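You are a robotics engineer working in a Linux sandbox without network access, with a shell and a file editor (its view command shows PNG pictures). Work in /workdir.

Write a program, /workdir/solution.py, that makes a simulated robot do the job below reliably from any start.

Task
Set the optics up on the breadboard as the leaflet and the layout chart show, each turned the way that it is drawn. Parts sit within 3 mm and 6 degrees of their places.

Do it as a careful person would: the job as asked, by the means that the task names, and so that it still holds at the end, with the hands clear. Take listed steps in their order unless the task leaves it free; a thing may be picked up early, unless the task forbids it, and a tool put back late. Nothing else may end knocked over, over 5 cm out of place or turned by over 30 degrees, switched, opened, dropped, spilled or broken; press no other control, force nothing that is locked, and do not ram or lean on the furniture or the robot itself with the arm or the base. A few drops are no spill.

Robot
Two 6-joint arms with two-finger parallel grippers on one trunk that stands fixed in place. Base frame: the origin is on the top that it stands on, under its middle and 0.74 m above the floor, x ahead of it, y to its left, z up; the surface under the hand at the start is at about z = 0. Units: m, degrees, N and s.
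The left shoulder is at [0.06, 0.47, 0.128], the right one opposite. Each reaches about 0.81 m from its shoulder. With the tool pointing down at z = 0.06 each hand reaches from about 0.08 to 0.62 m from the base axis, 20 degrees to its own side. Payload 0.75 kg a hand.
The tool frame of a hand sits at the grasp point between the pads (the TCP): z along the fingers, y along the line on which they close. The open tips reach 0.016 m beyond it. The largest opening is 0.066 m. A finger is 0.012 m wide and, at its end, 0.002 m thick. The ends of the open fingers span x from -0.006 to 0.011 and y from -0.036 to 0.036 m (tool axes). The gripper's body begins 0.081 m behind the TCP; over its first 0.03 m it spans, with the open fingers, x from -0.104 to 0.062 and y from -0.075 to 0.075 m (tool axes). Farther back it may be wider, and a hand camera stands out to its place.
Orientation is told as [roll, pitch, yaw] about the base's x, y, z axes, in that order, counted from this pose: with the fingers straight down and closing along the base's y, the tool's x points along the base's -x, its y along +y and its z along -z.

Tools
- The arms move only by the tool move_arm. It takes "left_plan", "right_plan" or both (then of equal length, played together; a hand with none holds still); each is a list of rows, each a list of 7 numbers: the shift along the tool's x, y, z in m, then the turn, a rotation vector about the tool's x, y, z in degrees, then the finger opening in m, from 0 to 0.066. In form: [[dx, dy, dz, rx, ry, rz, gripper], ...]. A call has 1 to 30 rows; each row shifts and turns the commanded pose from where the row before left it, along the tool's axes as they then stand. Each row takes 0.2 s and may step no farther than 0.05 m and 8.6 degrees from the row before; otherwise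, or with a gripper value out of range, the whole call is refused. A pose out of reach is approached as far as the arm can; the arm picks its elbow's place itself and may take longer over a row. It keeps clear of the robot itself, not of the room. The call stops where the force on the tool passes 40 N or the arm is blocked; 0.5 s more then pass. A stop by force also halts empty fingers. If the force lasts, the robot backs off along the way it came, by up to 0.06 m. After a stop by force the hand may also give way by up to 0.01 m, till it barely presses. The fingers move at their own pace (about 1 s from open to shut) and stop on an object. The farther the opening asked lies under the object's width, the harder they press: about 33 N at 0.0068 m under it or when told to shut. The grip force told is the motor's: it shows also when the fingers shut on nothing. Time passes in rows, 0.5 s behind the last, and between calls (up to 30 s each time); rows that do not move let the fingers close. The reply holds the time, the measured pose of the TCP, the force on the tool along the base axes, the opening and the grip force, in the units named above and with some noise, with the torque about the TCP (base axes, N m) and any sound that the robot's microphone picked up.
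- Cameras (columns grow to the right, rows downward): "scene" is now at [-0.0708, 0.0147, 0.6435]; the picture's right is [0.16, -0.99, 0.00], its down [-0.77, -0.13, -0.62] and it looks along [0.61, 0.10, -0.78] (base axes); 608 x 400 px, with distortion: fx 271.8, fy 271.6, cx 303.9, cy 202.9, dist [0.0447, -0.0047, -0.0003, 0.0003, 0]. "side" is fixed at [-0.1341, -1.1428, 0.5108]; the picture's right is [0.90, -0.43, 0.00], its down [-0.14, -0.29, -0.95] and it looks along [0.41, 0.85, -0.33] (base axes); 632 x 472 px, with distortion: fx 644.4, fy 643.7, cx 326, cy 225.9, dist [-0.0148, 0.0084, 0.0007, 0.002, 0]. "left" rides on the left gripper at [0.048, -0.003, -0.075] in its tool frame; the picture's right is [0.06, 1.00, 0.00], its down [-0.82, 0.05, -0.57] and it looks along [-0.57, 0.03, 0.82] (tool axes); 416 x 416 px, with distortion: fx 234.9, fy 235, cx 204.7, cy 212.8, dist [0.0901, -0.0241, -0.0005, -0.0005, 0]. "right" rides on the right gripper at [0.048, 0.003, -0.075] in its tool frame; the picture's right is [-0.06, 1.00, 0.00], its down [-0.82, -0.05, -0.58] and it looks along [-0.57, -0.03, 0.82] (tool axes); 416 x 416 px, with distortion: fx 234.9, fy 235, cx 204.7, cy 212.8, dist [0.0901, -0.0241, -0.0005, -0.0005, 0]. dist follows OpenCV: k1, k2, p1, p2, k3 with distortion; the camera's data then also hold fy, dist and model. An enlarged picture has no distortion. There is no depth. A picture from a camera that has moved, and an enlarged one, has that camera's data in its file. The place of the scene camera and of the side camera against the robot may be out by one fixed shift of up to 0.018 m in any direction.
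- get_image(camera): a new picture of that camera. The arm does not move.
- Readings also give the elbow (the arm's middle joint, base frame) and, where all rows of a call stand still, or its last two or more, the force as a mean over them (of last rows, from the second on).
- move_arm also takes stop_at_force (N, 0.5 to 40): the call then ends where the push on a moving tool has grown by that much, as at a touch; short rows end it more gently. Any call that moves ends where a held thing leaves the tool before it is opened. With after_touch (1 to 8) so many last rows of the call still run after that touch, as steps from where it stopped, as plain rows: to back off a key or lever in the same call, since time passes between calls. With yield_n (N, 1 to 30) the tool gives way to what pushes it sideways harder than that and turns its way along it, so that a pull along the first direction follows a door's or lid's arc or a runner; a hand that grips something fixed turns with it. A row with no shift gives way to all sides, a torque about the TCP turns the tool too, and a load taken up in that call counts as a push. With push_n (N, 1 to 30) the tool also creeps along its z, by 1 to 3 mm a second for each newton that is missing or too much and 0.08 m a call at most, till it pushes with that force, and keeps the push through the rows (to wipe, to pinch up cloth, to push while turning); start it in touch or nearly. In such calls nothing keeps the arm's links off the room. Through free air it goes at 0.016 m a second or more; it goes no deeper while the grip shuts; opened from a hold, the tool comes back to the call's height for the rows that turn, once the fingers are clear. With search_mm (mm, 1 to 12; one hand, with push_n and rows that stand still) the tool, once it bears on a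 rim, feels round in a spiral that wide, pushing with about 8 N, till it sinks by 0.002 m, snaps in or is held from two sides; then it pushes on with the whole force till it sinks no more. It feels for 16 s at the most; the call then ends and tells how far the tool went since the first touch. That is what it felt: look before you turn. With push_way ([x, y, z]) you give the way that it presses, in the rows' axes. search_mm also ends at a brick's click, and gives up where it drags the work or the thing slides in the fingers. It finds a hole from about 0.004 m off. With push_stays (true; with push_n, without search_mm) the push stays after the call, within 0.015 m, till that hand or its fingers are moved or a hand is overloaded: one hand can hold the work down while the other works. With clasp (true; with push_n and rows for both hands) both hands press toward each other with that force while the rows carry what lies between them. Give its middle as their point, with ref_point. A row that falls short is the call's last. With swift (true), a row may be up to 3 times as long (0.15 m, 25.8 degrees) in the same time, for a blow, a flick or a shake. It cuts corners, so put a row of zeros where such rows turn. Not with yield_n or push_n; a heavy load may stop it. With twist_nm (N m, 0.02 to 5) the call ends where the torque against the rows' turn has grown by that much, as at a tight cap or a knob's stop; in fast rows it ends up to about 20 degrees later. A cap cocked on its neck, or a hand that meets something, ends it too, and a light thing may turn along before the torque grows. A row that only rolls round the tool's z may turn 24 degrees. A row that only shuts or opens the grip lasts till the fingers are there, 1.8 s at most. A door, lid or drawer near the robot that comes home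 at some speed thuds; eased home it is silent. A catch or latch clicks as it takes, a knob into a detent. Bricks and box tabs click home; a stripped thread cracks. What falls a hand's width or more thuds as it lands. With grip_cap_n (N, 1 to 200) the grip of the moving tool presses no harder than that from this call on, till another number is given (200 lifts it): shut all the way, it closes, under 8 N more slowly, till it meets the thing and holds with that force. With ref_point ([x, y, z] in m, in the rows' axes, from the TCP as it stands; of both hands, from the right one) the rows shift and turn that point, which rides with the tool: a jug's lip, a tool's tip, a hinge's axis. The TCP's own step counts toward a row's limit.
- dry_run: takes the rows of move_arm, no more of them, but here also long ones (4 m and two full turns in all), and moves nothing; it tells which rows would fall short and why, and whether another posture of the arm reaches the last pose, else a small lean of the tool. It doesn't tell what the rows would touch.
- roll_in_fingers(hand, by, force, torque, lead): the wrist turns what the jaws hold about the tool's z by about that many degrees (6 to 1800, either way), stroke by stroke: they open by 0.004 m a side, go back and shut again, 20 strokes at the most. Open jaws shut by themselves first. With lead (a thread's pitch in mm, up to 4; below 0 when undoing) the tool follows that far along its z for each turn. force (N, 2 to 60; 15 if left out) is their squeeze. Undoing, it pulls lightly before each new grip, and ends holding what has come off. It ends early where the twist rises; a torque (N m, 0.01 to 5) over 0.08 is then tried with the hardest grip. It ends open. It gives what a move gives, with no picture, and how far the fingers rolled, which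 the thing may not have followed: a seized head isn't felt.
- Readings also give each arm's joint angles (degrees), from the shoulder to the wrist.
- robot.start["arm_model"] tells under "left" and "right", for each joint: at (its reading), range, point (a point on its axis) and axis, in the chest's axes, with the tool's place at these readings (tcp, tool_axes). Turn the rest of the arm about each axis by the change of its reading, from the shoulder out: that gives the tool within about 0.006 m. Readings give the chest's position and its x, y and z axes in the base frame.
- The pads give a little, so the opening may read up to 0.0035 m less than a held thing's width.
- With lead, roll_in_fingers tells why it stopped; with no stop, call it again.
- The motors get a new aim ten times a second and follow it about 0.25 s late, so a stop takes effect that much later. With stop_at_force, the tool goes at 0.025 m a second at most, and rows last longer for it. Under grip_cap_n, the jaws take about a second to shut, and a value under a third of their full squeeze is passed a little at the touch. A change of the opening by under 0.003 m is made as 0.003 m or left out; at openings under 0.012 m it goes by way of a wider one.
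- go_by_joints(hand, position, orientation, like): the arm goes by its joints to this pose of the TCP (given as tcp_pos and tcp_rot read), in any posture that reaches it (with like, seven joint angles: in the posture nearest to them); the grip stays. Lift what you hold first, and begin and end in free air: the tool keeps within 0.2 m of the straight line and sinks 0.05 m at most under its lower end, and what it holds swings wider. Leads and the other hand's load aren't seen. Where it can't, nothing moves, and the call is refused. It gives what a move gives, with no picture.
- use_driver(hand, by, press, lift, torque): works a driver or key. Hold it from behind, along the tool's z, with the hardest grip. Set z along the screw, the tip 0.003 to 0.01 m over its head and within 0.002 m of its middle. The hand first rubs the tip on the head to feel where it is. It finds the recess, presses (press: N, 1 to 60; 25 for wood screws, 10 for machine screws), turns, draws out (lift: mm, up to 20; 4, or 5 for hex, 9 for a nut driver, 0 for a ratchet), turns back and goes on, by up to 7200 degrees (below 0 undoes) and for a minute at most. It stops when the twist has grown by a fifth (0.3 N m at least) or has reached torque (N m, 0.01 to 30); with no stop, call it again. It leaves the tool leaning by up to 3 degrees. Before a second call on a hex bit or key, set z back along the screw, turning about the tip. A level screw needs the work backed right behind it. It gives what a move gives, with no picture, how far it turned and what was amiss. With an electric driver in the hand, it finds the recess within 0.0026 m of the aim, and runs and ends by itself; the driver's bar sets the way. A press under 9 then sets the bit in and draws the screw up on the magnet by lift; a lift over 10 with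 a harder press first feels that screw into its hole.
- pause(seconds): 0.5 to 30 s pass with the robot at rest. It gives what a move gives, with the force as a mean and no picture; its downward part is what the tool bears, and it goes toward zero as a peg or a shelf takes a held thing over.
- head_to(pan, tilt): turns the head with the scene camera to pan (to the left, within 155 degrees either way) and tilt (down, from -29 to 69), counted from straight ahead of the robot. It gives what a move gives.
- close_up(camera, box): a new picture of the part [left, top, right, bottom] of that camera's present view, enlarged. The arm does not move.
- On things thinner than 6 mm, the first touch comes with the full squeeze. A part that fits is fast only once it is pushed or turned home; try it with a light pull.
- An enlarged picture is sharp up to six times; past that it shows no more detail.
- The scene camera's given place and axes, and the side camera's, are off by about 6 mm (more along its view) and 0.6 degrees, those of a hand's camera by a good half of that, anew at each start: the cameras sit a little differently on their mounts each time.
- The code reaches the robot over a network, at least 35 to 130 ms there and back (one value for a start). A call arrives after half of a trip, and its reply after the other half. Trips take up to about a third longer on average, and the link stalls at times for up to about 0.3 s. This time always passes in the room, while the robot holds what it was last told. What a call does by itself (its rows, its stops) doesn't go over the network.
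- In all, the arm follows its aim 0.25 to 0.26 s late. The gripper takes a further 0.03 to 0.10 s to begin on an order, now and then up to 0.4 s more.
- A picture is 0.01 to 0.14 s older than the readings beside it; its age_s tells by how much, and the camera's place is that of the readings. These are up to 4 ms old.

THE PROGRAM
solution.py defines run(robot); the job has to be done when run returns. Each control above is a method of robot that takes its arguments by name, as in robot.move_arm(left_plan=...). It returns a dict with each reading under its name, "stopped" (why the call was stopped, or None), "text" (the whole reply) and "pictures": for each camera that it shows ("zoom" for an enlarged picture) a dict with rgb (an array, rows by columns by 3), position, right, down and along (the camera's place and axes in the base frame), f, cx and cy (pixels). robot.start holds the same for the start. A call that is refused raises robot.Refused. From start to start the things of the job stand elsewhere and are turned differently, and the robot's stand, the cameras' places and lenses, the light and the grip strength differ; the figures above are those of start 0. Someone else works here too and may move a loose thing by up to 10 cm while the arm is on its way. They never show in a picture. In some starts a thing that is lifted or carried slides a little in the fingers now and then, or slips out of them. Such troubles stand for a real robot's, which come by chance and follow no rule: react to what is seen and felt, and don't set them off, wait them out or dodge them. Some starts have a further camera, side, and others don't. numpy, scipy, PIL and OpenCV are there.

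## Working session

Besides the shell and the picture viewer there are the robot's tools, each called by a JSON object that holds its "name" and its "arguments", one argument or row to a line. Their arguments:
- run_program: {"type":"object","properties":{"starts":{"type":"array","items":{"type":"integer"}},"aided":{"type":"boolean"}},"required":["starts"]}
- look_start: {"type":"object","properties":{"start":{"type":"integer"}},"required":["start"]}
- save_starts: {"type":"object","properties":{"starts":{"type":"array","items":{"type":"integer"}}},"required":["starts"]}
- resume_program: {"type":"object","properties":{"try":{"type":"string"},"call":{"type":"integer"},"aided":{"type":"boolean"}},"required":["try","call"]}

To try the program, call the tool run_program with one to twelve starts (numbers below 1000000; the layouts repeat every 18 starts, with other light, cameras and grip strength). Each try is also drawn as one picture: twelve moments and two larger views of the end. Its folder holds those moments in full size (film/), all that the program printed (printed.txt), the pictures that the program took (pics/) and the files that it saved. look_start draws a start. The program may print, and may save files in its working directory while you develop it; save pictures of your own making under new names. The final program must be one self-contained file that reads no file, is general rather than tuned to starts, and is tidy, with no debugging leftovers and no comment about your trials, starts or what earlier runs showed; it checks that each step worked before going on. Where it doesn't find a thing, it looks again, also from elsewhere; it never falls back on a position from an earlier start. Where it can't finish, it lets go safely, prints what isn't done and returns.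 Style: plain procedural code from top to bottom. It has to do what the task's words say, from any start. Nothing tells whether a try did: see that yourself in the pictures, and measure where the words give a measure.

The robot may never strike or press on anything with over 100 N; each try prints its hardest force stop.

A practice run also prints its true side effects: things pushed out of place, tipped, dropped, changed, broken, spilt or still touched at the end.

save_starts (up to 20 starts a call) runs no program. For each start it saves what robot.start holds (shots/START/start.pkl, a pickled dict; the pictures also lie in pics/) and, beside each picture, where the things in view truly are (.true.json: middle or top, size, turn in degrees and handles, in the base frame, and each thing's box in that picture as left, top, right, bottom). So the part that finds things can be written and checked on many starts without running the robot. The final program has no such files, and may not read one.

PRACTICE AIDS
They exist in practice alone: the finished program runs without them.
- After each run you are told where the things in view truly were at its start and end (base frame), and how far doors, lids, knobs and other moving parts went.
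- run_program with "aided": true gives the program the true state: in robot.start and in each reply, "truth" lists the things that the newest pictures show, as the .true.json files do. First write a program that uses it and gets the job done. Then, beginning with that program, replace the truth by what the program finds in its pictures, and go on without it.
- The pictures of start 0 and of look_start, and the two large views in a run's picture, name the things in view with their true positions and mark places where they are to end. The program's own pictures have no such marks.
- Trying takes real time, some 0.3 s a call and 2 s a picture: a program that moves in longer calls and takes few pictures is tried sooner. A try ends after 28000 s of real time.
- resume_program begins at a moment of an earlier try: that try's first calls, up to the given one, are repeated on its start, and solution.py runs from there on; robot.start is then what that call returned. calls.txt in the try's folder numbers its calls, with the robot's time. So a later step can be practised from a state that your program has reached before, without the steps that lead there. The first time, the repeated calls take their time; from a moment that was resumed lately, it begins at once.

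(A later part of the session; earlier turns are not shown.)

```bash
cd /workdir; cat src/g_find.py src/h_survey.py
```

```text
from f_calibrate import *


# ---------------------------------------------------------------------------------------- finding the parts

# Paints against the board's white labels: hue (degrees), saturation, brightness (logarithm), each with its
# spread, and how much a match tells.
PAINTS = {
    'red': (2, 4, 0.7, 0.12, -0.6, 0.35, 1), 'orange': (22, 3.5, 0.74, 0.1, -0.3, 0.3, 1),
    'brass': (38, 3.5, 0.55, 0.1, -0.55, 0.35, 1), 'yellow': (45, 3.5, 0.69, 0.11, -0.35, 0.35, 1),
    'green': (141, 12, 0.48, 0.13, -0.9, 0.35, 1), 'blue': (226, 5, 0.66, 0.09, -0.55, 0.3, 1),
    'purple': (267, 6, 0.5, 0.1, -0.65, 0.4, 1), 'brown': (18, 6, 0.46, 0.08, -0.95, 0.35, 1),
    'black': (0, 999, 0.15, 0.3, -2.7, 0.6, 0.5), 'white': (0, 999, 0.06, 0.08, -0.05, 0.17, 0.5),
    'grey': (0, 999, 0.06, 0.05, -0.95, 0.22, 0.5), 'steel': (0, 999, 0.1, 0.15, -0.85, 0.22, 0.25),
    'bright': (0, 999, 0.1, 0.3, -0.55, 0.35, 1.25),
}
SLANTS = 8
TEMPLATE_WAYS = directions(300)


def white_level(views):
    """The colour that a camera gives to the board's white labels."""
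    points = model_of('bench')['skin']['at'][model_of('bench')['skin']['paint'] == 'white']
    colours = np.concatenate([sample(view['rgb'], project(view, points)[None])[0][inside(view, project(view, points))]
                              for view in views]).astype(float)
    return np.median(colours[colours.sum(1) >= np.percentile(colours.sum(1), 60)], axis=0)


def hues(rgb, white):
    """Hue, saturation and the logarithm of brightness."""
    hsv = cv2.cvtColor(((rgb + 4.0) / (white + 4.0)).astype('f4'), cv2.COLOR_RGB2HSV)
    return hsv[..., 0], hsv[..., 1], np.log(hsv[..., 2])


def paint_match(colours, paint):
    """From 0 to 1: how much the colours look like the paint."""
    if paint not in PAINTS:
        return np.zeros(colours[0].shape, 'f4')
    hue, hue_spread, saturation, saturation_spread, brightness, brightness_spread, _ = PAINTS[paint]
    off = ((((colours[0] - hue + 180) % 360 - 180) / hue_spread) ** 2
           + ((colours[1] - saturation) / saturation_spread) ** 2
           + ((colours[2] - brightness) / brightness_spread) ** 2)
    return 1 / (1 + (off / 5) ** 3)


def local_mean(image, sigma):
    small = cv2.resize(image, None, fx=0.25, fy=0.25, interpolation=cv2.INTER_AREA)
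    return cv2.resize(cv2.GaussianBlur(small, (0, 0), sigma / 4), image.shape[::-1])


def silhouette(view, things, paint):
    """Where the view shows the pieces of the things that have this paint."""
    mask = np.zeros(view['rgb'].shape[:2], 'u1')
    for thing in things:
        for piece in thing['model']['pieces']:
            if piece['paint'] == paint:
                corners = project(view, carry(thing['T'], piece['points'])).round().clip(-9999, 9999).astype('i4')
                cv2.fillConvexPoly(mask, cv2.convexHull(corners), 1)
    return mask


def slant_of(normals):
    return np.round(np.arctan2(normals[..., 1], normals[..., 0]) / np.pi * SLANTS).astype(int) % SLANTS


def evidence(rig, view, known):
    """Maps of the edges of each slant, and of each paint, that the known things don't account for.

    The view has one pixel to the millimetre; the maps have half of that.
    """
    gx, gy = slopes(view)
    explained = np.zeros((SLANTS, *gx.shape[:2]), 'u1')
    for thing in known:
        k, edges, M = visible_edges(thing, view, []), thing['model']['edges'], inverse(view['T']) @ thing['T']
        uv, normal = edge_normals(view, carry(M, edges['at'][k]), edges['way'][k] @ M[:3, :3].T)
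        explained[slant_of(normal), uv[:, 1].round().astype(int), uv[:, 0].round().astype(int)] = 1
    colours = hues(cv2.blur(view['rgb'], (2, 2)), rig['white'][view['camera']])
    square, paint_maps, blank = np.ones((3, 3)), [], ~view['covered']
    for paint in PAINTS:
        match = paint_match(colours, paint)
        if paint != 'steel':
            used = silhouette(view, known, paint)
            same = cv2.morphologyEx((match > 0.15).astype('u1'), cv2.MORPH_CLOSE, np.ones((5, 5))) & used
            blank |= cv2.erode(same, square) > 0
            match *= 1 - 0.8 * cv2.dilate(used, square)
        paint_maps.append(PAINTS[paint][-1] * (match - local_mean(match, 30) - 0.3 * (1 - match)))
    edge_maps = []
    for slant, angle in enumerate(np.arange(SLANTS) * np.pi / SLANTS):
        across, sure = edge_strength(gx, gy, float(np.cos(angle)), float(np.sin(angle)))
        ridge = across > 1.04 * cv2.blur(across, (5, 5))
        used = cv2.dilate(explained[[slant - 1, slant, (slant + 1) % SLANTS]].max(0), square)
        there = cv2.GaussianBlur(cv2.dilate(sure * ridge * (1 - used) * ~blank, square), (0, 0), 0.7)
        chance = local_mean(there, 8).clip(0.15, 0.65)
        edge_maps.append(0.5 * (there * np.log(0.7 / chance) + (1 - there) * (1 - used) * np.log(0.3 / (1 - chance))))
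    maps = np.stack([*edge_maps, *paint_maps, 0 * match]) * ~blank
    return dict(view, f=view['f'] / 2, c=view['c'] / 2, maps=(maps[:, ::2, ::2] * 100).astype('i1'))


@lru_cache(None)
def templates_of(kind):
    """For each direction of view: some edge points, mostly of the outline, and some painted points, with weights."""
    model, rows = model_of(kind), []
    edges, skin = model['edges'], model['skin']
    layer = np.array([SLANTS + [*PAINTS, paint].index(paint) for paint in skin['paint']])
    for way in TEMPLATE_WAYS:
        eye = model['centre'] + 0.6 * way
        k, facing = facing_edges(model, eye), skin['normal'] @ way
        j = np.flatnonzero(facing > 0.1)
        hidden = shadowed(model, np.r_[edges['at'][k] + edges['lift'][k], skin['at'][j] + MM * way], eye)
        k, j = k[~hidden[:len(k)]], j[~hidden[len(k):]]
        across, behind = np.cross(edges['way'][k], way), eye + 1.3 * (edges['at'][k] - eye)
        covered = [shadowed(model, behind + side * 0.002 * unit(across), eye) for side in (1, -1)]
        span = np.cumsum(edges['weight'][k] * length(across) * np.where(covered[0] & covered[1], 0.3, 1))
        area = np.cumsum(skin['weight'] * facing[j])
        k = k[np.searchsorted(span, (np.arange(56) + 0.5) / 56 * span[-1])]
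        j = j[np.searchsorted(area, (np.arange(28) + 0.5) / 28 * area[-1])]
        rows.append((edges['at'][k], edges['way'][k], span[-1] / 56, skin['at'][j], layer[j], area[-1] / 28))
    return [np.array(column) for column in zip(*rows)]


def scan(chart, kind, poses, reach):
    """Slides each pose level over the evidence, by up to so many cells. Returns the best scores and their poses."""
    centre, M = model_of(kind)['centre'], inverse(chart['T']) @ poses
    way = ((inverse(M)[:, :3, 3] - centre) @ TEMPLATE_WAYS.T).argmax(1)
    edge_at, edge_way, edge_weight, skin_at, layer, skin_weight = [column[way] for column in templates_of(kind)]
    uv, normal = edge_normals(chart, carry(M, edge_at), edge_way @ np.swapaxes(M[:, :3, :3], 1, 2))
    uv = np.concatenate([uv, pixels(chart, carry(M, skin_at))], 1).round().astype(int) - reach
    layer, side, split = np.c_[slant_of(normal), layer], 2 * reach + 1, normal.shape[1]
    windows = np.lib.stride_tricks.sliding_window_view(chart['maps'], (side, side), (1, 2))
    u, v = uv[..., 0].clip(0, windows.shape[2] - 1), uv[..., 1].clip(0, windows.shape[1] - 1)
    scores, slides = np.zeros(len(poses)), np.zeros((len(poses), 2))
    for i in range(len(poses)):
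        values = windows[layer[i], v[i], u[i]]
        total = (values[:split].sum(0, dtype='i2') * np.float32(edge_weight[i])
                 + values[split:].sum(0, dtype='i2') * np.float32(skin_weight[i] / 6))
        best = total.argmax()
        scores[i], slides[i] = total.flat[best] / 100, (best % side - reach, best // side - reach)
    middles = carry(poses, centre)
    rays = np.c_[(project(chart, middles) + slides - chart['c']) / chart['f'], np.ones(len(poses))]
    rays = rays @ chart['T'][:3, :3].T
    moved = eye_of(chart) + rays * ((middles - eye_of(chart)) / rays)[:, 2:]
    return scores, shift(*(moved - middles).T) @ poses


def mismatch(kind, poses, T):
    """How far a part at each of the poses is from looking like the part at T."""
    probes = model_of(kind)['centre'] + 0.02 * np.r_[np.eye(3), -np.eye(3)]
    return np.min([length(carry(poses, probes) - carry(twin, probes)).max(-1) for twin in twins(kind, T)], axis=0)


def best_distinct(kind, scores, poses, count, apart=0.012):
    """The best-scoring poses that differ from one another."""
    scores, chosen = scores.copy(), []
    while len(chosen) < count and np.isfinite(scores).any():
        chosen.append(scores.argmax())
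        scores[mismatch(kind, poses, poses[chosen[-1]]) < apart] = -np.inf
    return chosen


def grounded(kind, T, eye):
    """The part slid along the line of sight till it rests on the bench."""
    ray = unit(carry(T, model_of(kind)['centre']) - eye)
    slides = np.arange(-0.04, 0.03, 0.001)
    poses = shift(*(slides[:, None] * ray / -ray[2]).T) @ T
    points = carry(poses, outline_of(kind))
    room = np.minimum(distance(model_of('bench'), points) + MM, points[..., 2] - plate_height(points)).min(1)
    return poses[(-5 * room.clip(None, 0) - slides).argmin()]


def near(T, place=0.003, lean=4.0, facing=6.0, height=None):
    """A prior for a fit: the thing is at T, give or take so many metres and degrees."""
    doubt = np.r_[place, place, height or place, np.radians([lean, lean, facing])]
    axes = np.kron(np.eye(2), T[:3, :3])
    return T, axes.T @ np.diag(4 / doubt ** 2) @ axes


def upright(T):
    return T[..., 2, 2] > 0.995


def refine(rig, thing, view, others, reach=0.004):
    """Fits a resting part in one view, and scores it: the length of edge found, less that of edge missed."""
    scale = pixels_per_metre(view, middle_of(thing))
    reaches = np.geomspace(max(2, reach * scale), 1.5, 6)
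    prior = near(thing['T'], 0.005, 0.5, 10, 0.002) if upright(thing['T']) else near(thing['T'], 0.006, 8, 10, 0.004)
    thing = fit(thing, [view], others, reaches, prior)
    return dict(thing, score=judge(rig, thing, view, others))


def polish(rig, thing, view, others, rounds=12):
    """Fits again from nearby poses, and from the part turned about, since parallel edges can mislead a fit."""
    random, centre = np.random.default_rng(0), shift(*thing['model']['centre'])
    sizes = (0.0015, 0.0015, 0, 0, 0, 0.07) if upright(thing['T']) else (0.0015, 0.0015, 0.0015, 0.06, 0.06, 0.1)
    steps = [turn('z', 180), *(centre @ nudge(random.normal(0, sizes, (rounds, 6))) @ inverse(centre))]
    for step in steps:
        other = refine(rig, dict(thing, T=thing['T'] @ step), view, others, 0.002)
        thing = max(thing, other, key=lambda candidate: candidate['score'])
    return thing


def judge(rig, thing, view, others):
    """How much speaks for the thing being where it is: edges found less edges missed, and likewise its paint."""
    k, skin = visible_edges(thing, view, others), thing['model']['skin']
    if len(k) < 5:
        return 0.0
    tolerance = max(1.0, 0.0005 * pixels_per_metre(view, middle_of(thing)))
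    _, miss, sure, weight = edge_terms(thing, k, view, tolerance)
    ray = unit(carry(inverse(thing['T']), eye_of(view)) - thing['model']['centre'])
    seen = 3 * weight * length(np.cross(thing['model']['edges']['way'][k], ray))
    score = seen @ (sure * (np.abs(miss) < tolerance) - 0.3)
    j = np.flatnonzero(skin['normal'] @ ray > 0.2)
    j = j[in_sight(view, carry(thing['T'], skin['at'][j] + MM * ray), [thing, *others])]
    if len(j):
        colours = hues(sample(view['rgb'], project(view, carry(thing['T'], skin['at'][j]))[None]),
                       rig['white'][view['camera']])
        for paint in set(skin['paint'][j]) & set(PAINTS):
            area = skin['weight'] * (skin['normal'][j] @ ray) * (skin['paint'][j] == paint)
            score += PAINTS[paint][-1] * area @ (paint_match(colours, paint)[0] - 0.5) / 6
    usual = thing['kind'] == 'mirror' or upright(thing['T'])
    return score if usual else 0.85 * score - 10


@lru_cache(None)
def likely_poses(kind, thorough):
    """The ways in which a part may lie about: at rest on a flat top or, if thorough, also leaning on something."""
    ways, others = resting_ways(kind), directions(90)
    if kind in POSTED:
        ways, others = ways[ways[:, 2] > -0.5], others[np.abs(others[:, 2] + 0.1) < 0.8]
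    elif kind in ('vapour cell', 'filter'):
        ways = ways[(ways[:, 2] > 0.9) | (ways[:, 0] > 0.9)]
    poses = rested(kind, np.r_[ways, others] if thorough else ways, np.arange(0, 360, 12))
    return poses[best_distinct(kind, -np.arange(len(poses), dtype=float), poses, len(poses), 0.003)]


@lru_cache(None)
def vivid_paints(kind):
    paints = list(model_of(kind)['skin']['paint'])
    return [paint for paint in PAINTS if PAINTS[paint][1] < 90 and paints.count(paint) > 60]


def promising(chart, kind, point):
    """Whether there are enough unexplained edges, and enough of the part's colour, near the point."""
    u, v = project(chart, point).astype(int)
    maps = chart['maps'][:, max(0, v - 30):v + 30, max(0, u - 30):u + 30]
    coloured = all((maps[SLANTS + [*PAINTS].index(paint)] > 15).sum() > 25 for paint in vivid_paints(kind))
    return coloured and (maps[:SLANTS] > 20).sum() > 60


def rocked(kind, T, degrees):
    """The pose turned a little every way about the part's middle; an upright part only turns about the vertical."""
    steps = spread(degrees, degrees)
    turns = lattice((0,), (0,), spread(degrees, degrees / 2)) if upright(T) else lattice(steps, steps, steps)
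    middle = shift(*carry(T, model_of(kind)['centre']))
    return middle @ pose(Rotation.from_rotvec(turns, degrees=True).as_matrix()) @ inverse(middle) @ T


def known_things(rig, but=None):
    return [rig['fixtures'][0], *known_parts(rig, but)]


def fits_in(kind, poses, things):
    """Whether a part at each of the poses stays out of the things."""
    return clearances(carry(poses, model_of(kind)['middles']), 0, things)[:, :-1].min(1, initial=FAR) > -0.001


def by_score(things):
    return sorted(things, key=lambda thing: -thing['score'])


def search(rig, view, kinds, spots, reach, thorough=False):
    """The best fits of each kind of part within reach of the spots, in a view; parts that are known are left out."""
    known, eye = known_things(rig), eye_of(view)
    shadows = np.r_[spots, eye[:2] + (spots - eye[:2]) * eye[2] / (eye[2] - 0.09)]
    chart = evidence(rig, from_above([view], shadows.min(0) - 0.11, shadows.max(0) + 0.11, 1000), known)
    found = []
    for kind in kinds:
        leads = []
        for x, y in spots:
            if promising(chart, kind, np.array([x, y, 0.035])):
                poses = shift(x, y, plate_height(np.array([x, y]))) @ likely_poses(kind, thorough or kind == 'mirror')
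                scores, poses = scan(chart, kind, poses, round(reach / 0.002))
                scores[~fits_in(kind, poses, surroundings(rig)[1:])] = -np.inf
                leads += [(scores[i], poses[i]) for i in best_distinct(kind, scores, poses, max(4, 30 // len(spots)))]
        sharper = []
        for _, T in sorted(leads, key=lambda lead: -lead[0])[:120 if kind == 'mirror' else 30]:
            scores, poses = scan(chart, kind, rocked(kind, grounded(kind, T, eye), 7), 3)
            sharper.append((scores.max(), poses[scores.argmax()]))
        if sharper:
            scores, poses = map(np.array, zip(*sharper))
            fits = by_score(refine(rig, body(kind, poses[i]), view, known)
                            for i in best_distinct(kind, scores, poses, 30 if kind == 'mirror' else 10, 0.008))
            found += [polish(rig, thing, view, known) for thing in fits[:8 if kind == 'mirror' else 2]]
    return by_score(found)


def table_spots(rig):
    """Points 64 mm apart all over the free part of the table."""
    x, y = lattice(np.arange(0, 0.68, 0.064), spread(0.64, 0.064)).T
    spots = carry(rig['fixtures'][1]['T'], np.c_[x, y, 0.02 + 0 * x])
    return spots[clearances(spots[:, None], 0, rig['fixtures'][1:])[:, :-1].min(1) > -0.012, :2]


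def find_easels(rig, view):
    """Adds the two stands with the leaflet and the chart, which show as bright sheets, to the fixtures."""
    lens, base = rig['lens'], rig['fixtures'][1]['T']
    bright = cv2.GaussianBlur(np.log(lens['rgb'].min(2) + 10.0), (0, 0), 1)
    along = np.linspace(0.05, 0.95, 12)
    rim = np.r_[np.c_[0 * along, 2 * along - 1], np.c_[0 * along, 2 * along - 1],
                np.c_[along, 0 * along + 1], np.c_[along, 0 * along - 1]]
    inward = np.repeat([(0.03, 0), (0.03, 0), (0, -0.035), (0, 0.035)], len(along), axis=0)
    inner, outer = [(rim + side * inward) @ [(0.16, 0, 0.265), (0, 0.21, 0)] for side in (1, -1)]
    x, y, facing = lattice(np.arange(0.38, 0.68, 0.006), spread(0.48, 0.008), spread(16, 2)).T
    guesses, scores = base @ shift(x, y) @ turn('z', facing), []
    for some in np.array_split(guesses, 20):
        a, b = [sample(bright, project(lens, carry(some, points))) for points in (inner, outer)]
        scores.append((a - b).clip(-0.3, 0.3).sum(1) + 0.3 * a.sum(1))
    scores = np.concatenate(scores)
    for _ in range(2):
        best = scores.argmax()
        scores[np.abs(y - y[best]) < 0.36] = -np.inf
        prior = near(guesses[best], 0.01, 0.05, 3, 0.0002)
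        rig['fixtures'].append(fit(body('easel', guesses[best]), [view], rig['fixtures'][:1], (12, 8, 4, 2), prior))
from g_find import *


# ------------------------------------------------------------------------------- keeping track of the parts

def lost_kinds(rig):
    return [*dict.fromkeys(part['kind'] for part in rig['parts'] if part['T'] is None)]


def weigh(rig, thing, views):
    """Fits a part to several views at once, and gives it the mean of its scores in them."""
    known = known_things(rig)
    prior = near(thing['T'], 0.005, 0.7, 10, 0.003) if upright(thing['T']) else near(thing['T'], 0.006, 8, 10, 0.006)
    thing = fit(thing, views, known, np.geomspace(9, 1.5, 6), prior)
    return dict(thing, score=np.mean([judge(rig, thing, view, known) for view in views]))


def beyond_doubt(fits, views):
    """Whether the best fit is good, and clearly better than every different one."""
    best = fits[0]
    rivals = [thing['score'] for thing in fits if length(middle_of(thing) - middle_of(best)) < 0.03
              and (thing['kind'] != best['kind'] or mismatch(best['kind'], thing['T'], best['T']) > 0.012)]
    seen_enough = len(views) > 1 or (upright(best['T']) and best['kind'] != 'beam dump')
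    return seen_enough and best['share'] > 0.45 and best['score'] > max([70, *np.multiply(rivals, 1.15)])


def examine(rig, lead):
    """Takes a close look, from up to three sides, at what seems to be a part. A part found there becomes known."""
    point, views, fits = middle_of(lead), [], [lead]
    while len(views) < 3:
        view = look_at(rig, point, views)
        if view is None:
            break
        views.append(view)
        puzzled = len(views) > 1 and fits[0]['share'] < 0.45
        kinds = lost_kinds(rig) if puzzled else [fits[0]['kind']]
        fits = fits[:5] + search(rig, view, kinds, point[None, :2], 0.024, puzzled)[:6]
        fits = by_score(weigh(rig, thing, views) for thing in fits)
        if beyond_doubt(fits, views) or (len(views) > 1 and fits[0]['share'] < 0.25):
            break
        if fits[0]['share'] > 0.3:
            point = middle_of(fits[0])
    if views: TRACE('exam', views[-1], fits[0], known_things(rig), np.r_[middle_of(fits[0]), np.radians([len(views), fits[0]['T'][2, 2], lead['score']])])
    if views and fits[0]['share'] > 0.36 and fits[0]['score'] > 50:
        part = next(part for part in rig['parts'] if part['T'] is None and part['kind'] == fits[0]['kind'])
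        part.update(T=fits[0]['T'], mark=None)


def follow_leads(rig, leads, least):
    """Examines the best leads for each kind of part that is still missing."""
    tried = []
    for lead in leads:
        kind, point = lead['kind'], middle_of(lead)
        same = [middle_of(other) for other in tried if other['kind'] == kind]
        fresh = all(length(point - other) > 0.025 for other in same + [*map(middle_of, known_parts(rig))])
        if kind in lost_kinds(rig) and fresh and lead['score'] > least and len(same) < (5 if kind == 'mirror' else 2):
            tried.append(lead)
            examine(rig, lead)


def table_map(rig):
    """The whole table as the scene camera shows it with the arms out of the way."""
    for arm in rig['arms'].values():
        park(rig, arm)
    return from_above(table_views(rig), (-0.45, -0.8), (0.5, 0.8), 1600)


def survey(rig, view):
    """Finds the parts whose places are not known: in the map of the table, and then by looking round with the hands."""
    spots = table_spots(rig)
    vivid = [kind for kind in lost_kinds(rig) if vivid_paints(kind)]
    follow_leads(rig, search(rig, view, vivid, spots, 0.032), 15)
    follow_leads(rig, search(rig, view, lost_kinds(rig), spots, 0.032), 25)
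    for y, x in lattice((-0.1, 0.1, -0.32, 0.32, -0.52, 0.52), (0.1, -0.1)):
        wide = look_at(rig, np.array([x, y, 0.06]), radius=1.0) if lost_kinds(rig) else None
        if wide is not None:
            nearby = spots[length(spots - (x, y)) < 0.17]
            follow_leads(rig, search(rig, wide, lost_kinds(rig), nearby, 0.032), 30)
    if lost_kinds(rig):
        follow_leads(rig, search(rig, view, lost_kinds(rig), spots, 0.032, True), 15)


def appearance(rig, part, views):
    """The colours of points on a part as the scene camera shows them; those out of sight are not numbers."""
    view = min(views, key=lambda view: length(project(view, middle_of(part)) - np.array(view['rgb'].shape[1::-1]) / 2))
    skin = part['model']['skin']
    ray = unit(carry(inverse(part['T']), eye_of(view)) - part['model']['centre'])
    points = carry(part['T'], skin['at'] + MM * ray)[skin['normal'] @ ray > 0.2]
    colours = np.sqrt(sample(cv2.blur(view['rgb'], (3, 3)), project(view, points)[None])[0] / rig['white']['scene'])
    colours[~in_sight(view, points, [part, *known_things(rig, part)])] = np.nan
    return colours


def review(rig):
    """Checks that every part looks as it did before, and finds again those that don't."""
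    for arm in rig['arms'].values():
        park(rig, arm)
    views = [scene_view(rig, np.array([0, y, 0.03]), 0.3) for y in (-0.38, 0, 0.38)]
    doubtful = []
    for part in known_parts(rig):
        before, part['mark'] = part['mark'], appearance(rig, part, views)
        change = [] if before is None else length(part['mark'] - before)
        if np.isfinite(change).sum() > 15 and np.nanmean(change) > 0.05: TRACE('change', part['kind'], round(np.nanmean(change), 3))
        if np.isfinite(change).sum() > 15 and np.nanmean(change) > 0.1:
            doubtful.append(part)
    for part in doubtful:
        lead, part['T'] = dict(part, score=0), None
        examine(rig, lead)
    if doubtful and lost_kinds(rig):
        raise Mishap(f'the {lost_kinds(rig)[0]} is not where it was')
```

```bash
cd /workdir; cat src/i_plan.py src/j_act.py
```

```text
from h_survey import *


# ------------------------------------------------------------------------------------------------- planning

GOALS = [dict(kind=kind, T=seat_pose(kind, x, y, facing), step=number)
         for number, step in enumerate(STEPS) for kind, x, y, facing in step]
STAND_BACK, LIFT = 0.055, 0.035


def pinches(kind):
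    """Where a part may be pinched: the middle between the pads, the line of closing, the width, and a cost."""
    X, Y, Z = np.eye(3)
    slanted = [(degrees, spin('x', np.radians(degrees)) @ Y) for degrees in (0, 22, -22, 45, -45)]
    if kind in RINGS:
        return [((x, 0, 62), line, 37.1, abs(x) / 12 + abs(degrees) / 90)
                for x in (0, 3, -3) for degrees, line in slanted]
    if kind == 'beam dump':
        return [((-1, 0, 62), line, 30.8, abs(degrees) / 90) for degrees, line in slanted] + [
            ((0.5, 0, 62), X, 32.7, 0.7)]
    if kind == 'fibre collimator':
        return [((0, 0, z), Y, 34, 0) for z in (62, 68)] + [((0, y, 74), X, 12, 0.8) for y in (-12, 12)]
    if kind == 'photodiode':
        return [((x, 0, z), Y, 30, (x != -2) / 5) for x in (-2, -6, 2) for z in (62, 70)] + [
            ((-2, y, 77), X, 20, 0.6) for y in (-9, 0, 9)]
    if kind == 'mirror':
        posts = [((0, 0, 34), spin('z', np.radians(degrees)) @ X, 12.4, 1) for degrees in range(0, 180, 30)]
        return [((-10, 0, z), Y, 38, abs(z - 66) / 30) for z in (56, 64, 72)] + [
            ((-6.15, -side * 14, 62 + side * 13), X, 16.7, 0.7) for side in (1, -1)] + [
            ((-11.5, side * 12, 62 + side * 12), X, 27.5, 1.2) for side in (1, -1)] + [
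            ((-10, side * 14, 62), Z, 40, 0.5) for side in (1, -1)] + posts
    if kind == 'vapour cell':
        return [((0, 0, 13.5), line, 24.8, 0) for line in (Y, Z)]
    size = {'isolator': (46, 26, 26), 'splitter cube': (30, 30, 30), 'filter': (16, 36, 36),
            'shield': (82.6, 40.4, 32.8)}[kind]
    costs = {'isolator': (1, 0, 0), 'filter': (0.6, 0, 0)}.get(kind, (0, 0, 0))
    return [((0, 0, size[2] / 2) + side * 0.22 * size[j] * np.eye(3)[j], np.eye(3)[i], size[i], costs[i] + (j == 0) / 9)
            for i in range(3) for j in range(3) for side in (1, -1) if j != i and size[i] < 55]


@lru_cache(None)
def grasps_of(kind):
    """Poses of the tool in a part's frame, each with the width between the pads and a cost."""
    around, flip, depth = lattice(np.arange(0, 360, 15), (0, 180), (3, 7)).T
    ways = turn('x', 90) @ turn('y', around) @ turn('z', flip) @ shift(z=depth * MM) @ shift(*-FINGERTIP)
    middle, line, width, cost = [np.array(column, float) for column in zip(*pinches(kind))]
    tools = stack((shift(*middle.T * MM) @ heading(line))[:, None] @ ways)
    widths, costs = np.repeat(width * MM, len(ways)), np.add.outer(cost, (depth < 5) * 0.15).ravel()
    part = [body(kind, np.eye(4))]
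    shut = clearances(hand_points(tools, widths), BALLS[:, 3], part)[:, 0] > -0.0012
    coming = np.min([clearances(hand_points(tools @ shift(z=-back), widths + 0.008), BALLS[:, 3], part)[:, 0]
                     for back in (0, 0.008, 0.016, 0.024, 0.035)], axis=0) > 0.002
    return tools[shut & coming], widths[shut & coming], costs[shut & coming]


def seat_depth(kind, T):
    """How deep a part at T sits in a holder or a tray, or over the cell."""
    seats = [seat_pose(kind, x, y, 0) for x, y, *_ in HOLDERS] if kind in POSTED else [
        goal['T'] for goal in GOALS if goal['kind'] == kind]
    if T[2, 2] < 0.98 or length(np.array(seats)[:, :3, 3] - T[:3, 3]).min() > 0.009:
        return 0.0
    return MM * (COLLAR if kind in POSTED else 28 if kind == 'shield' else 5)


def in_place(part, goal):
    """Whether the part is where the goal wants it."""
    if part['T'] is None or part['kind'] != goal['kind']:
        return False
    miss = gap(twins(goal['kind'], goal['T']), part['T'])
    return bool(((length(miss[:, :3]) < 0.003) & (length(miss[:, 3:]) < np.radians(4))).any())


def installed(part):
    return any(in_place(part, goal) for goal in GOALS)


def way_out(kind, T, things):
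    """Shifts that take a part off its place: straight up, or first sideways from under something."""
    depth = seat_depth(kind, T)
    if depth or upright(T):
        return np.array([[0, 0, (depth + LIFT) / 2], [0, 0, depth + LIFT]])
    reach, angle, rise = lattice((0.008, 0.016, 0.026, 0.04), np.radians(np.arange(0, 360, 20)), (0.003, 0.012)).T
    first = np.r_[[[0, 0, 0.012]], np.c_[reach * np.cos(angle), reach * np.sin(angle), rise]]
    last = first * (1, 1, 0) + (0, 0, LIFT + 0.025)
    shares = np.linspace(0.2, 1, 5)[:, None, None]
    shifts = np.r_[shares * first, first + shares * (last - first)]
    points = carry(T, outline_of(kind)) + shifts.reshape(-1, 1, 3)
    room = clearances(points, 0, things).min(1).reshape(len(shifts), -1)
    best = ((0.002 - room).clip(0).sum(0) + 0.15 * length(first[:, :2])).argmin()
    return np.array([first[best], last[best]])


def hand_room(tools, opening, way, things):
    """For each pose of the tool: the gap that the hand leaves to each thing as it comes and as it lifts the part."""
    room = clearances(hand_points(tools, opening), BALLS[:, 3], things)
    moved = [(tools @ shift(z=-back), back) for back in (0.01, 0.025, STAND_BACK)]
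    moved += [(shift(*step) @ tools, length(step)) for step in (way[0] / 2, way[0], way.mean(0), way[1])]
    for poses, away in moved:
        room = np.minimum(room, clearances(hand_points(poses, opening), BALLS[:, 3], things) - 0.06 * away)
    return room


def holder_rests(rig, part, goal):
    """Poses in the free holders, other than those that wait for a part of this kind in a later step."""
    taken = [other['T'][:2, 3] for other in known_parts(rig, part) if seat_depth(other['kind'], other['T'])]
    taken += [other['T'][:2, 3] for other in GOALS if other['kind'] == part['kind'] and other is not goal]
    return np.concatenate([seat_pose(part['kind'], x, y, np.arange(0, 360, 20)) for x, y, *_ in HOLDERS
                           if all(length(place - (x * MM, y * MM)) > 0.01 for place in taken)])


def flat_rests(rig, part, ways):
    """Poses with these ways up at the roomiest level spots across the table."""
    spots = np.c_[lattice(spread(0.24, 0.01), spread(0.5, 0.01))]
    rim = np.r_[circle('z', 0, 0.045 if part['kind'] in ('isolator', 'splitter cube', 'filter') else 0.09, 8), [[0] * 3]]
    level = plate_height(spots[:, None] + rim[:, :2])
    points = np.c_[spots, level.max(1) + 0.04][:, None] + rim
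    room = clearances(points, 0, surroundings(rig, part))[:, :-1].min(1) * (np.ptp(level, axis=1) == 0)
    room -= 0.05 * np.abs(spots[:, 0] + 0.05)
    zones = np.digitize(spots[:, 1], (-0.25, -0.05, 0.05, 0.25)) * 2 + (spots[:, 0] > -0.14)
    best = [np.where(zones == zone, room, -1).argmax() for zone in np.unique(zones)]
    places = np.array([[*spots[i], level[i, 0]] for i in best if room[i] > 0.008]).reshape(-1, 3)
    return stack(shift(*places.T)[:, None] @ rested(part['kind'], ways, np.arange(0, 360, 30)))


def reach_costs(rig, poses, tools):
    """What it costs each arm to hold a part at each pose with each grasp, judged by tilt and by the joints' limits."""
    steep = -poses[:, 2, :3] @ tools[:, :3, 2].T
    i, j = np.nonzero(steep > 0.48)
    costs = np.full((len(poses), len(HANDS), len(tools)), np.inf, 'f4')
    for side, arm in enumerate(rig['arms'].values()):
        q = joints_for(arm, poses[i] @ tools[j])
        spare = np.minimum(q - LOWEST, HIGHEST - q).min(1)
        strain = (1 - spare / 0.3).clip(0) ** 2 + 1.5 * (1 - steep[i, j]) + 6 * (0.7 - steep[i, j]).clip(0)
        costs[i, side, j] = np.where(spare > 0.03, strain, np.inf)
    return costs


def crowding(rig, part, T, tools, widths, costs):
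    """Adds to the costs of one pose what its surroundings mean for each grasp; tells which part would have to go."""
    things, kind = surroundings(rig, part), part['kind']
    j = np.flatnonzero(np.isfinite(costs).any(0))
    way = way_out(kind, T, things)
    room = hand_room(T @ tools[j], widths[j] + 0.008, way, things)
    if T is not part['T']:
        own = clearances(carry(shift(z=np.array([0, 0.02, 0.04, 0.06])) @ T, outline_of(kind)), 0, things).min(0)
        beneath = [thing['kind'] == 'bench' or (thing['kind'], kind) == ('vapour cell', 'shield') for thing in things]
        room = np.minimum(room, np.where(beneath + [True], FAR, own))
    toll = np.array([np.inf if 'mark' not in thing else 30 if installed(thing) else 6 for thing in things] + [np.inf])
    care = np.array([0.012 if thing['kind'] in POSTED and upright(thing['T']) else 0.007 for thing in things] + [0.005])
    extra = np.where(room < 0.0012, toll, 2.5 * (1 - room / care).clip(0) ** 2).sum(1)
    for side, arm in enumerate(rig['arms'].values()):
        for hover in (T @ tools[j] @ shift(z=-STAND_BACK), shift(*way[1]) @ T @ tools[j]):
            costs[side, j] += np.where(reachable(joints_for(arm, hover)), extra / 2, np.inf)
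    return {grasp: things[least] for grasp, least, gaps in zip(j, room.argmin(1), room)
            if gaps[least] < 0.0012 and least < len(things)}


def cheapest_chain(costs, tolls, ends, first):
    """The cheapest chain of (hold, pose) from the first holds to one of the ends, and its cost."""
    to_go = np.where(ends, tolls, np.inf)
    for _ in range(4):
        holding = (costs + to_go[:, None]).min(0)
        to_go = np.where(ends, tolls, tolls + (costs + holding).min(1))
    chain, total = [], (first + holding).min()
    while np.isfinite(total) and not (chain and ends[chain[-1][1]]):
        hold = ((costs[chain[-1][1]] if chain else first) + holding).argmin()
        chain.append((hold, (costs[:, hold] + to_go).argmin()))
    return chain, total


def plan(rig, part, goal, arm=None):
    """The next move that takes a part toward its goal or, without a goal, to a place out of the way.

    A move names the arm, its grasp and where it sets the part down, and a part that has to go first, if any.
    If an arm is given, it holds the part already.
    """
    kind, (tools, widths, grasp_costs) = part['kind'], grasps_of(part['kind'])
    if arm:
        tools, widths, grasp_costs = np.r_[[inverse(arm['grip'])], tools], np.r_[arm['width'], widths], np.r_[0, grasp_costs]
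    ways = resting_ways(kind)
    rests = holder_rests(rig, part, goal) if kind in POSTED else flat_rests(rig, part, ways[:1])
    others = flat_rests(rig, part, ways[1:][ways[1:, 2] > -0.5 - (kind not in POSTED)])
    poses = np.r_[[part['T']], twins(kind, goal['T']) if goal else np.zeros((0, 4, 4)), rests, others]
    number, targets = np.arange(len(poses)), len(poses) - len(rests) - len(others)
    aside = (np.abs(poses[:, :2, 3]) > (0.18, 0.24)).any(1) & (length(poses[:, :3, 3] - part['T'][:3, 3]) > 0.06)
    ends = (number > 0) & (number < targets) if goal else aside & (number < targets + len(rests))
    tolls = np.where(number == 0, np.inf, np.where(number < targets + len(rests), 2.0, 3.0))
    costs, blockers = np.full((len(poses), len(HANDS), len(tools)), np.inf, 'f4'), {}
    for low, high, enough in ((0, targets, 4.5), (targets, targets + len(rests), 9), (len(poses) - len(others), None, 0)):
        costs[low:high] = reach_costs(rig, poses[low:high], tools) + grasp_costs / 2
        if low == 0 and arm:
            costs[0], blockers[0] = np.inf, {}
            costs[0, [*HANDS].index(arm['hand']), 0] = 0
        elif low == 0:
            blockers[0] = crowding(rig, part, part['T'], tools, widths, costs[0])
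        while True:
            flat = costs.reshape(len(poses), -1)
            chain, total = cheapest_chain(flat, tolls, ends, flat[0])
            unchecked = {i for _, i in chain} - set(blockers)
            if not unchecked:
                break
            for i in unchecked:
                blockers[i] = crowding(rig, part, poses[i], tools, widths, costs[i])
        if total < enough:
            break
    if not chain:
        return dict(cost=np.inf, part=part, blocker=None)
    side, grasp = divmod(chain[0][0], len(tools))
    in_the_way = [blockers[i].get(hold % len(tools)) for (hold, after), before in zip(chain, [0] + [i for _, i in chain])
                  for i in (before, after)]
    return dict(cost=total, part=part, goal=goal, arm=[*rig['arms'].values()][side], grasp=tools[grasp], width=widths[grasp],
                T=poses[chain[0][1]], blocker=next((thing for thing in in_the_way if thing), None), moves=len(chain))


def pick_cost(rig, part):
    """What the easiest grasp of a part costs where it lies."""
    tools, widths, grasp_costs = grasps_of(part['kind'])
    costs = reach_costs(rig, part['T'][None], tools)[0] + grasp_costs / 2
    crowding(rig, part, part['T'], tools, widths, costs)
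    return costs.min()


def next_move(rig, goal):
    """The best move toward the goal or, if another part is in the way or would get shut in, a move for that one."""
    parts = [part for part in known_parts(rig) if part['kind'] == goal['kind'] and not installed(part)]
    if not parts:
        raise Mishap(f"no {goal['kind']} is in sight")
    move = min((plan(rig, part, goal) for part in parts), key=lambda move: move['cost'])
    later = dict(rig, parts=[*rig['parts'], body(goal['kind'], goal['T'], mark=None)])
    for part in known_parts(rig, move['part']):
        close = length(middle_of(part) - goal['T'][:3, 3]) < 0.13 and not installed(part)
        if close and not move['blocker'] and pick_cost(later, part) > pick_cost(rig, part) + 1.5:
            move['blocker'] = part
    for _ in range(3):
        if move['blocker']:
            move = plan(rig, move['blocker'], None)
    if move['cost'] == np.inf or move['blocker']:
        raise Mishap(f"there is no way to move the {move['part']['kind']}")
    return move
from i_plan import *


# ------------------------------------------------------------------------------------- picking and placing

def still_view(rig, arm, point, radius):
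    note(rig, rig['robot'].pause(seconds=0.5))
    return hand_view(rig, arm, point, radius)


def look_again(rig, arm, part):
    """Finds a resting part in the picture of the hand that hovers near it, or gives it up as lost."""
    others = known_things(rig, part)
    view = still_view(rig, arm, middle_of(part), 0.06)
    seen = refine(rig, part, view, others, 0.003)
    if seen['share'] < 0.5:
        seen = polish(rig, seen, view, others)
    if seen['share'] < 0.4:
        spot, part['T'] = middle_of(part)[None, :2], None
        seen = by_score([seen, *search(rig, view, [part['kind']], spot, 0.03, True)])[0]
    found = seen['share'] > 0.3 and seen['score'] > 40
    part.update(T=seen['T'] if found else None, mark=None)
    TRACE('look', view, seen, others)
    if not found:
        raise Mishap(f"the {part['kind']} is not where it was")


def held_pose(arm):
    return tool_now(arm) @ arm['grip']


def fit_held(rig, arm, view, slide, doubt):
    """Fits the held part, beginning with this slide from its last grip; doubt is in millimetres and degrees."""
    grip = shift(*FINGERTIP) @ nudge(np.array(slide, float)) @ shift(*-FINGERTIP) @ arm['grip']
    from_tips = np.kron(np.eye(2), grip[:3, :3])
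    from_tips[:3, 3:] = np.cross(np.eye(3), FINGERTIP - grip[:3, 3]).T @ grip[:3, :3]
    stiffness = from_tips.T @ np.diag(4 / (doubt * np.r_[[MM] * 3, np.radians([1] * 3)]) ** 2) @ from_tips
    reaches = np.geomspace(0.0025 * pixels_per_metre(view, carry(view['tool'], FINGERTIP)), 2, 9)
    thing = fit(dict(arm['held'], T=view['tool'] @ grip), [view], [], reaches, (view['tool'] @ grip, stiffness))
    return dict(thing, score=judge(rig, thing, view, []))


def measure_grip(rig, arm, view):
    """Finds how the part sits between the fingers: as before, unless the picture clearly shows that it has slid."""
    check_held(arm)
    loose = np.array([3, 1, 3, 3, 8, 3])
    steady, slid = fit_held(rig, arm, view, [0] * 6, np.full(6, 0.4)), fit_held(rig, arm, view, [0] * 6, loose)
    if slid['share'] < 0.8 * arm['clearest']:
        slides = lattice((-0.004, 0, 0.004), (0,), (-0.001, 0.004), (0,), spread(0.36, 0.18), (0,))
        slid = by_score([slid, *[fit_held(rig, arm, view, slide, loose) for slide in slides]])[0]
    seen = slid if slid['share'] > steady['share'] + 0.03 else steady
    TRACE('grip', view, seen, [], gap(arm['grip'], inverse(view['tool']) @ seen['T']))
    if seen['share'] > 0.25:
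        arm.update(grip=inverse(view['tool']) @ seen['T'], clearest=max(seen['share'], 0.5))


def bench_drift(rig, view, point, hidden_by):
    """The small shift by which the bench near a point shows elsewhere than the arm's calibration expects."""
    about = np.eye(6)
    about[:3, 3:] = np.cross(np.eye(3), point).T
    stiffness = about.T @ np.diag(4 / np.r_[0.002, 0.002, 0.001, np.radians([0.2] * 3)] ** 2) @ about
    reaches = np.geomspace(0.003 * pixels_per_metre(view, point), 2, 6)
    bench = fit(body('bench', np.eye(4)), [view], hidden_by, reaches, (np.eye(4), stiffness))
    drift = carry(bench['T'], point) - point
    TRACE('bench', view, bench, hidden_by, np.r_[drift, 0, 0, 0])
    return shift(*drift * (bench['share'] > 0.2))


def check_held(arm):
    if arm['held'] and arm['width'] < 0.004:
        part, arm['held'] = arm['held'], None
        part['T'], arm['opening'] = None, WIDEST
        raise Mishap(f"the {part['kind']} has slipped out of the fingers")


def safe_opening(rig, part, tool, width):
    """The opening that leaves the most room, to the part on the inside and to its neighbours on the outside."""
    margins = np.array([0.011, 0.009, 0.007, 0.0055, 0.004, 0.003])
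    openings = np.minimum(width + 2 * margins, WIDEST)
    tools = np.repeat([tool], len(margins), axis=0)
    room = hand_room(tools, openings, np.zeros((2, 3)), surroundings(rig, part))[:, :-1].min(1)
    return openings[np.minimum(room + 0.0015, margins).argmax()]


def let_go(rig, arm, width):
    """Eases the arm, opens the fingers and draws them back."""
    here = tool_now(arm)
    send(rig, arm, [aim_for(arm['q'], arm['q'])])
    set_fingers(rig, arm, safe_opening(rig, arm['held'], here, width))
    arm['held'] = None
    glide(rig, arm, here @ shift(z=-STAND_BACK))


def pick(rig, move):
    part, arm, grasp = move['part'], move['arm'], move['grasp']
    park(rig, other_arm(rig, arm['hand']))
    expected = part['T']
    travel(rig, arm, joints_for(arm, expected @ grasp @ shift(z=-STAND_BACK)))
    look_again(rig, arm, part)
    part['T'] = min(twins(part['kind'], part['T']), key=lambda T: length(gap(expected, T)[3:]))
    if mismatch(part['kind'], expected, part['T']) > 0.007:
        raise Mishap(f"the {part['kind']} has moved")
    target = part['T'] @ grasp
    way = way_out(part['kind'], part['T'], surroundings(rig, part))
    set_fingers(rig, arm, safe_opening(rig, part, target, move['width']))
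    for back, sideways, upward in ((0.028, 0.0025, 0.005), (0, 0.0013, 0.002)):
        glide(rig, arm, target @ shift(z=-back))
        TRACE('glide', gap(target @ shift(z=-back), tool_now(arm)))
        settle(rig, arm, FINGERTIP, carry(target @ shift(z=-back), FINGERTIP), sideways, upward)
    TRACE('settled', gap(target, tool_now(arm)))
    set_fingers(rig, arm, 0)
    here = tool_now(arm)
    off_centre = carry(inverse(here), carry(target, FINGERTIP))[1]
    arm.update(held=part, grip=shift(y=-off_centre) @ inverse(here) @ part['T'], clearest=0.5)
    TRACE('shut', round(arm['width'] - move['width'], 4))
    if not -0.005 < arm['width'] - move['width'] < 0.003:
        let_go(rig, arm, max(arm['width'], move['width']))
        raise Mishap(f"the fingers missed the {part['kind']}")
    for step in way:
        glide(rig, arm, shift(*step) @ here)
    measure_grip(rig, arm, still_view(rig, arm, carry(held_pose(arm), part['model']['centre']), 0.055))


def sight_seat(rig, arm, T, depth):
    """Measures the grip and where exactly the seat is, from over it."""
    part = arm['held']
    view = still_view(rig, arm, (T[:3, 3] + carry(held_pose(arm), part['model']['centre'])) / 2 + (0, 0, depth / 2), 0.07)
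    measure_grip(rig, arm, view)
    hidden_by = [dict(part, T=held_pose(arm)), *known_parts(rig, part)]
    return bench_drift(rig, view, T[:3, 3] + (0, 0, depth), hidden_by) @ T if depth else T


def sink(rig, arm, mouth, beyond, slack):
    """Lowers the held part's foot by the shoulder, and steers it by the wrist, till it is so far below the mouth."""
    pushed = 0.0
    for _ in range(16):
        height = held_pose(arm)[2, 3] - mouth[2]
        turns, aside, radius = fine_turns(arm, arm['grip'][:3, 3], mouth)
        TRACE('sink', round(height * 1e3, 1), round(aside * 1e3, 1), np.degrees(turns[1:]).round(2).tolist(), round(pushed * 1e3))
        if height < -beyond or pushed > 0.016:
            break
        on_course = aside < slack + 0.2 * max(height, 0)
        step = max(0.0035, height - 0.003) * (on_course and pushed < 0.009)
        pushed += (height < 0.002) * max(step, 0.0015)
        trim(rig, arm, step / radius, 0.7 * turns[1:] * (aside > slack / 2))
    return height < -beyond


def seat_part(rig, arm, T, depth):
    """Takes the held part from over its seat into it. Tells whether it got there."""
    seat = sight_seat(rig, arm, T, depth)
    rim = 0.005 if arm['held']['kind'] == 'shield' and depth else depth
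    for height in sorted({depth + 0.009, rim + 0.009}, reverse=True):
        glide(rig, arm, shift(z=height) @ seat @ inverse(arm['grip']))
        TRACE('glide', gap(shift(z=height) @ seat, held_pose(arm)))
    if not depth:
        sink(rig, arm, seat[:3, 3], -0.0015, 0.004)
        return True
    seat = sight_seat(rig, arm, T, depth)
    if not sink(rig, arm, seat[:3, 3] + (0, 0, rim), 0.003, 0.001):
        return False
    if held_pose(arm)[2, 3] - seat[2, 3] > 0.004:
        glide(rig, arm, shift(z=-0.001) @ seat @ inverse(arm['grip']), 0.008)
        TRACE('down', gap(seat, held_pose(arm)))
    for _ in range(3):
        if held_pose(arm)[2, 3] - seat[2, 3] > 0.002:
            trim(rig, arm, np.radians(0.4), (0, 0))
    return held_pose(arm)[2, 3] - seat[2, 3] < 0.0035


def place(rig, arm, T):
    part = arm['held']
    depth = seat_depth(part['kind'], T)
    travel(rig, arm, joints_for(arm, shift(z=depth + LIFT) @ T @ inverse(arm['grip'])))
    for _ in range(3):
        if seat_part(rig, arm, T, depth):
            break
        glide(rig, arm, shift(z=depth + 0.025 + T[2, 3] - held_pose(arm)[2, 3]) @ tool_now(arm))
    else:
        raise Mishap(f"the {part['kind']} does not go in")
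    part.update(T=T, mark=None)
    let_go(rig, arm, arm['width'] + 0.001)
    set_fingers(rig, arm, WIDEST)
    look_again(rig, arm, part)
    TRACE('placed', gap(T, part['T']))


def set_down(rig, arm):
    """Sets the part in the hand down at its goal, or on the way there."""
    check_held(arm)
    move = plan(rig, arm['held'], arm['goal'], arm)
    if move['cost'] == np.inf:
        raise Mishap(f"the {arm['held']['kind']} cannot be set down")
    TRACE('carry', move)
    place(rig, arm, move['T'])


# ------------------------------------------------------------------------------------------------- the job

def get_bearings(rig):
    fold_arms(rig)
    find_board(rig)
    view = table_map(rig)
    rig['white']['scene'] = white_level([view])
    find_easels(rig, view)
    for hand, arm in rig['arms'].items():
        rig['white'][hand] = white_level(calibrate(rig, arm))
        park(rig, arm)
    rig['parts'] = [body(goal['kind'], None, mark=None) for goal in GOALS]
    survey(rig, view)


def open_goals(rig):
    return [goal for goal in GOALS if not any(in_place(part, goal) for part in rig['parts'])]


def work(rig):
    """Installs the parts step by step, and keeps trying when something goes wrong."""
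    troubles, goal = {id(goal): 0 for goal in GOALS}, GOALS[0]
    while troubles[id(goal)] < 12:
        try:
            for arm in rig['arms'].values():
                if arm['held']:
                    note(rig, rig['robot'].pause(seconds=1))
                    set_down(rig, arm)
            SNAP(rig)
            if lost_kinds(rig):
                survey(rig, table_map(rig))
            review(rig)
            if not open_goals(rig):
                return
            goal = min(open_goals(rig), key=lambda goal: (goal['step'], troubles[id(goal)] // 4))
            troubles[id(goal)] += 0.5
            move = next_move(rig, goal)
            TRACE('move', move)
            move['arm']['goal'] = move['goal']
            pick(rig, move)
            set_down(rig, move['arm'])
        except Mishap as trouble:
            troubles[id(goal)] += 1
            print(f'Trying anew: {trouble}.')
```

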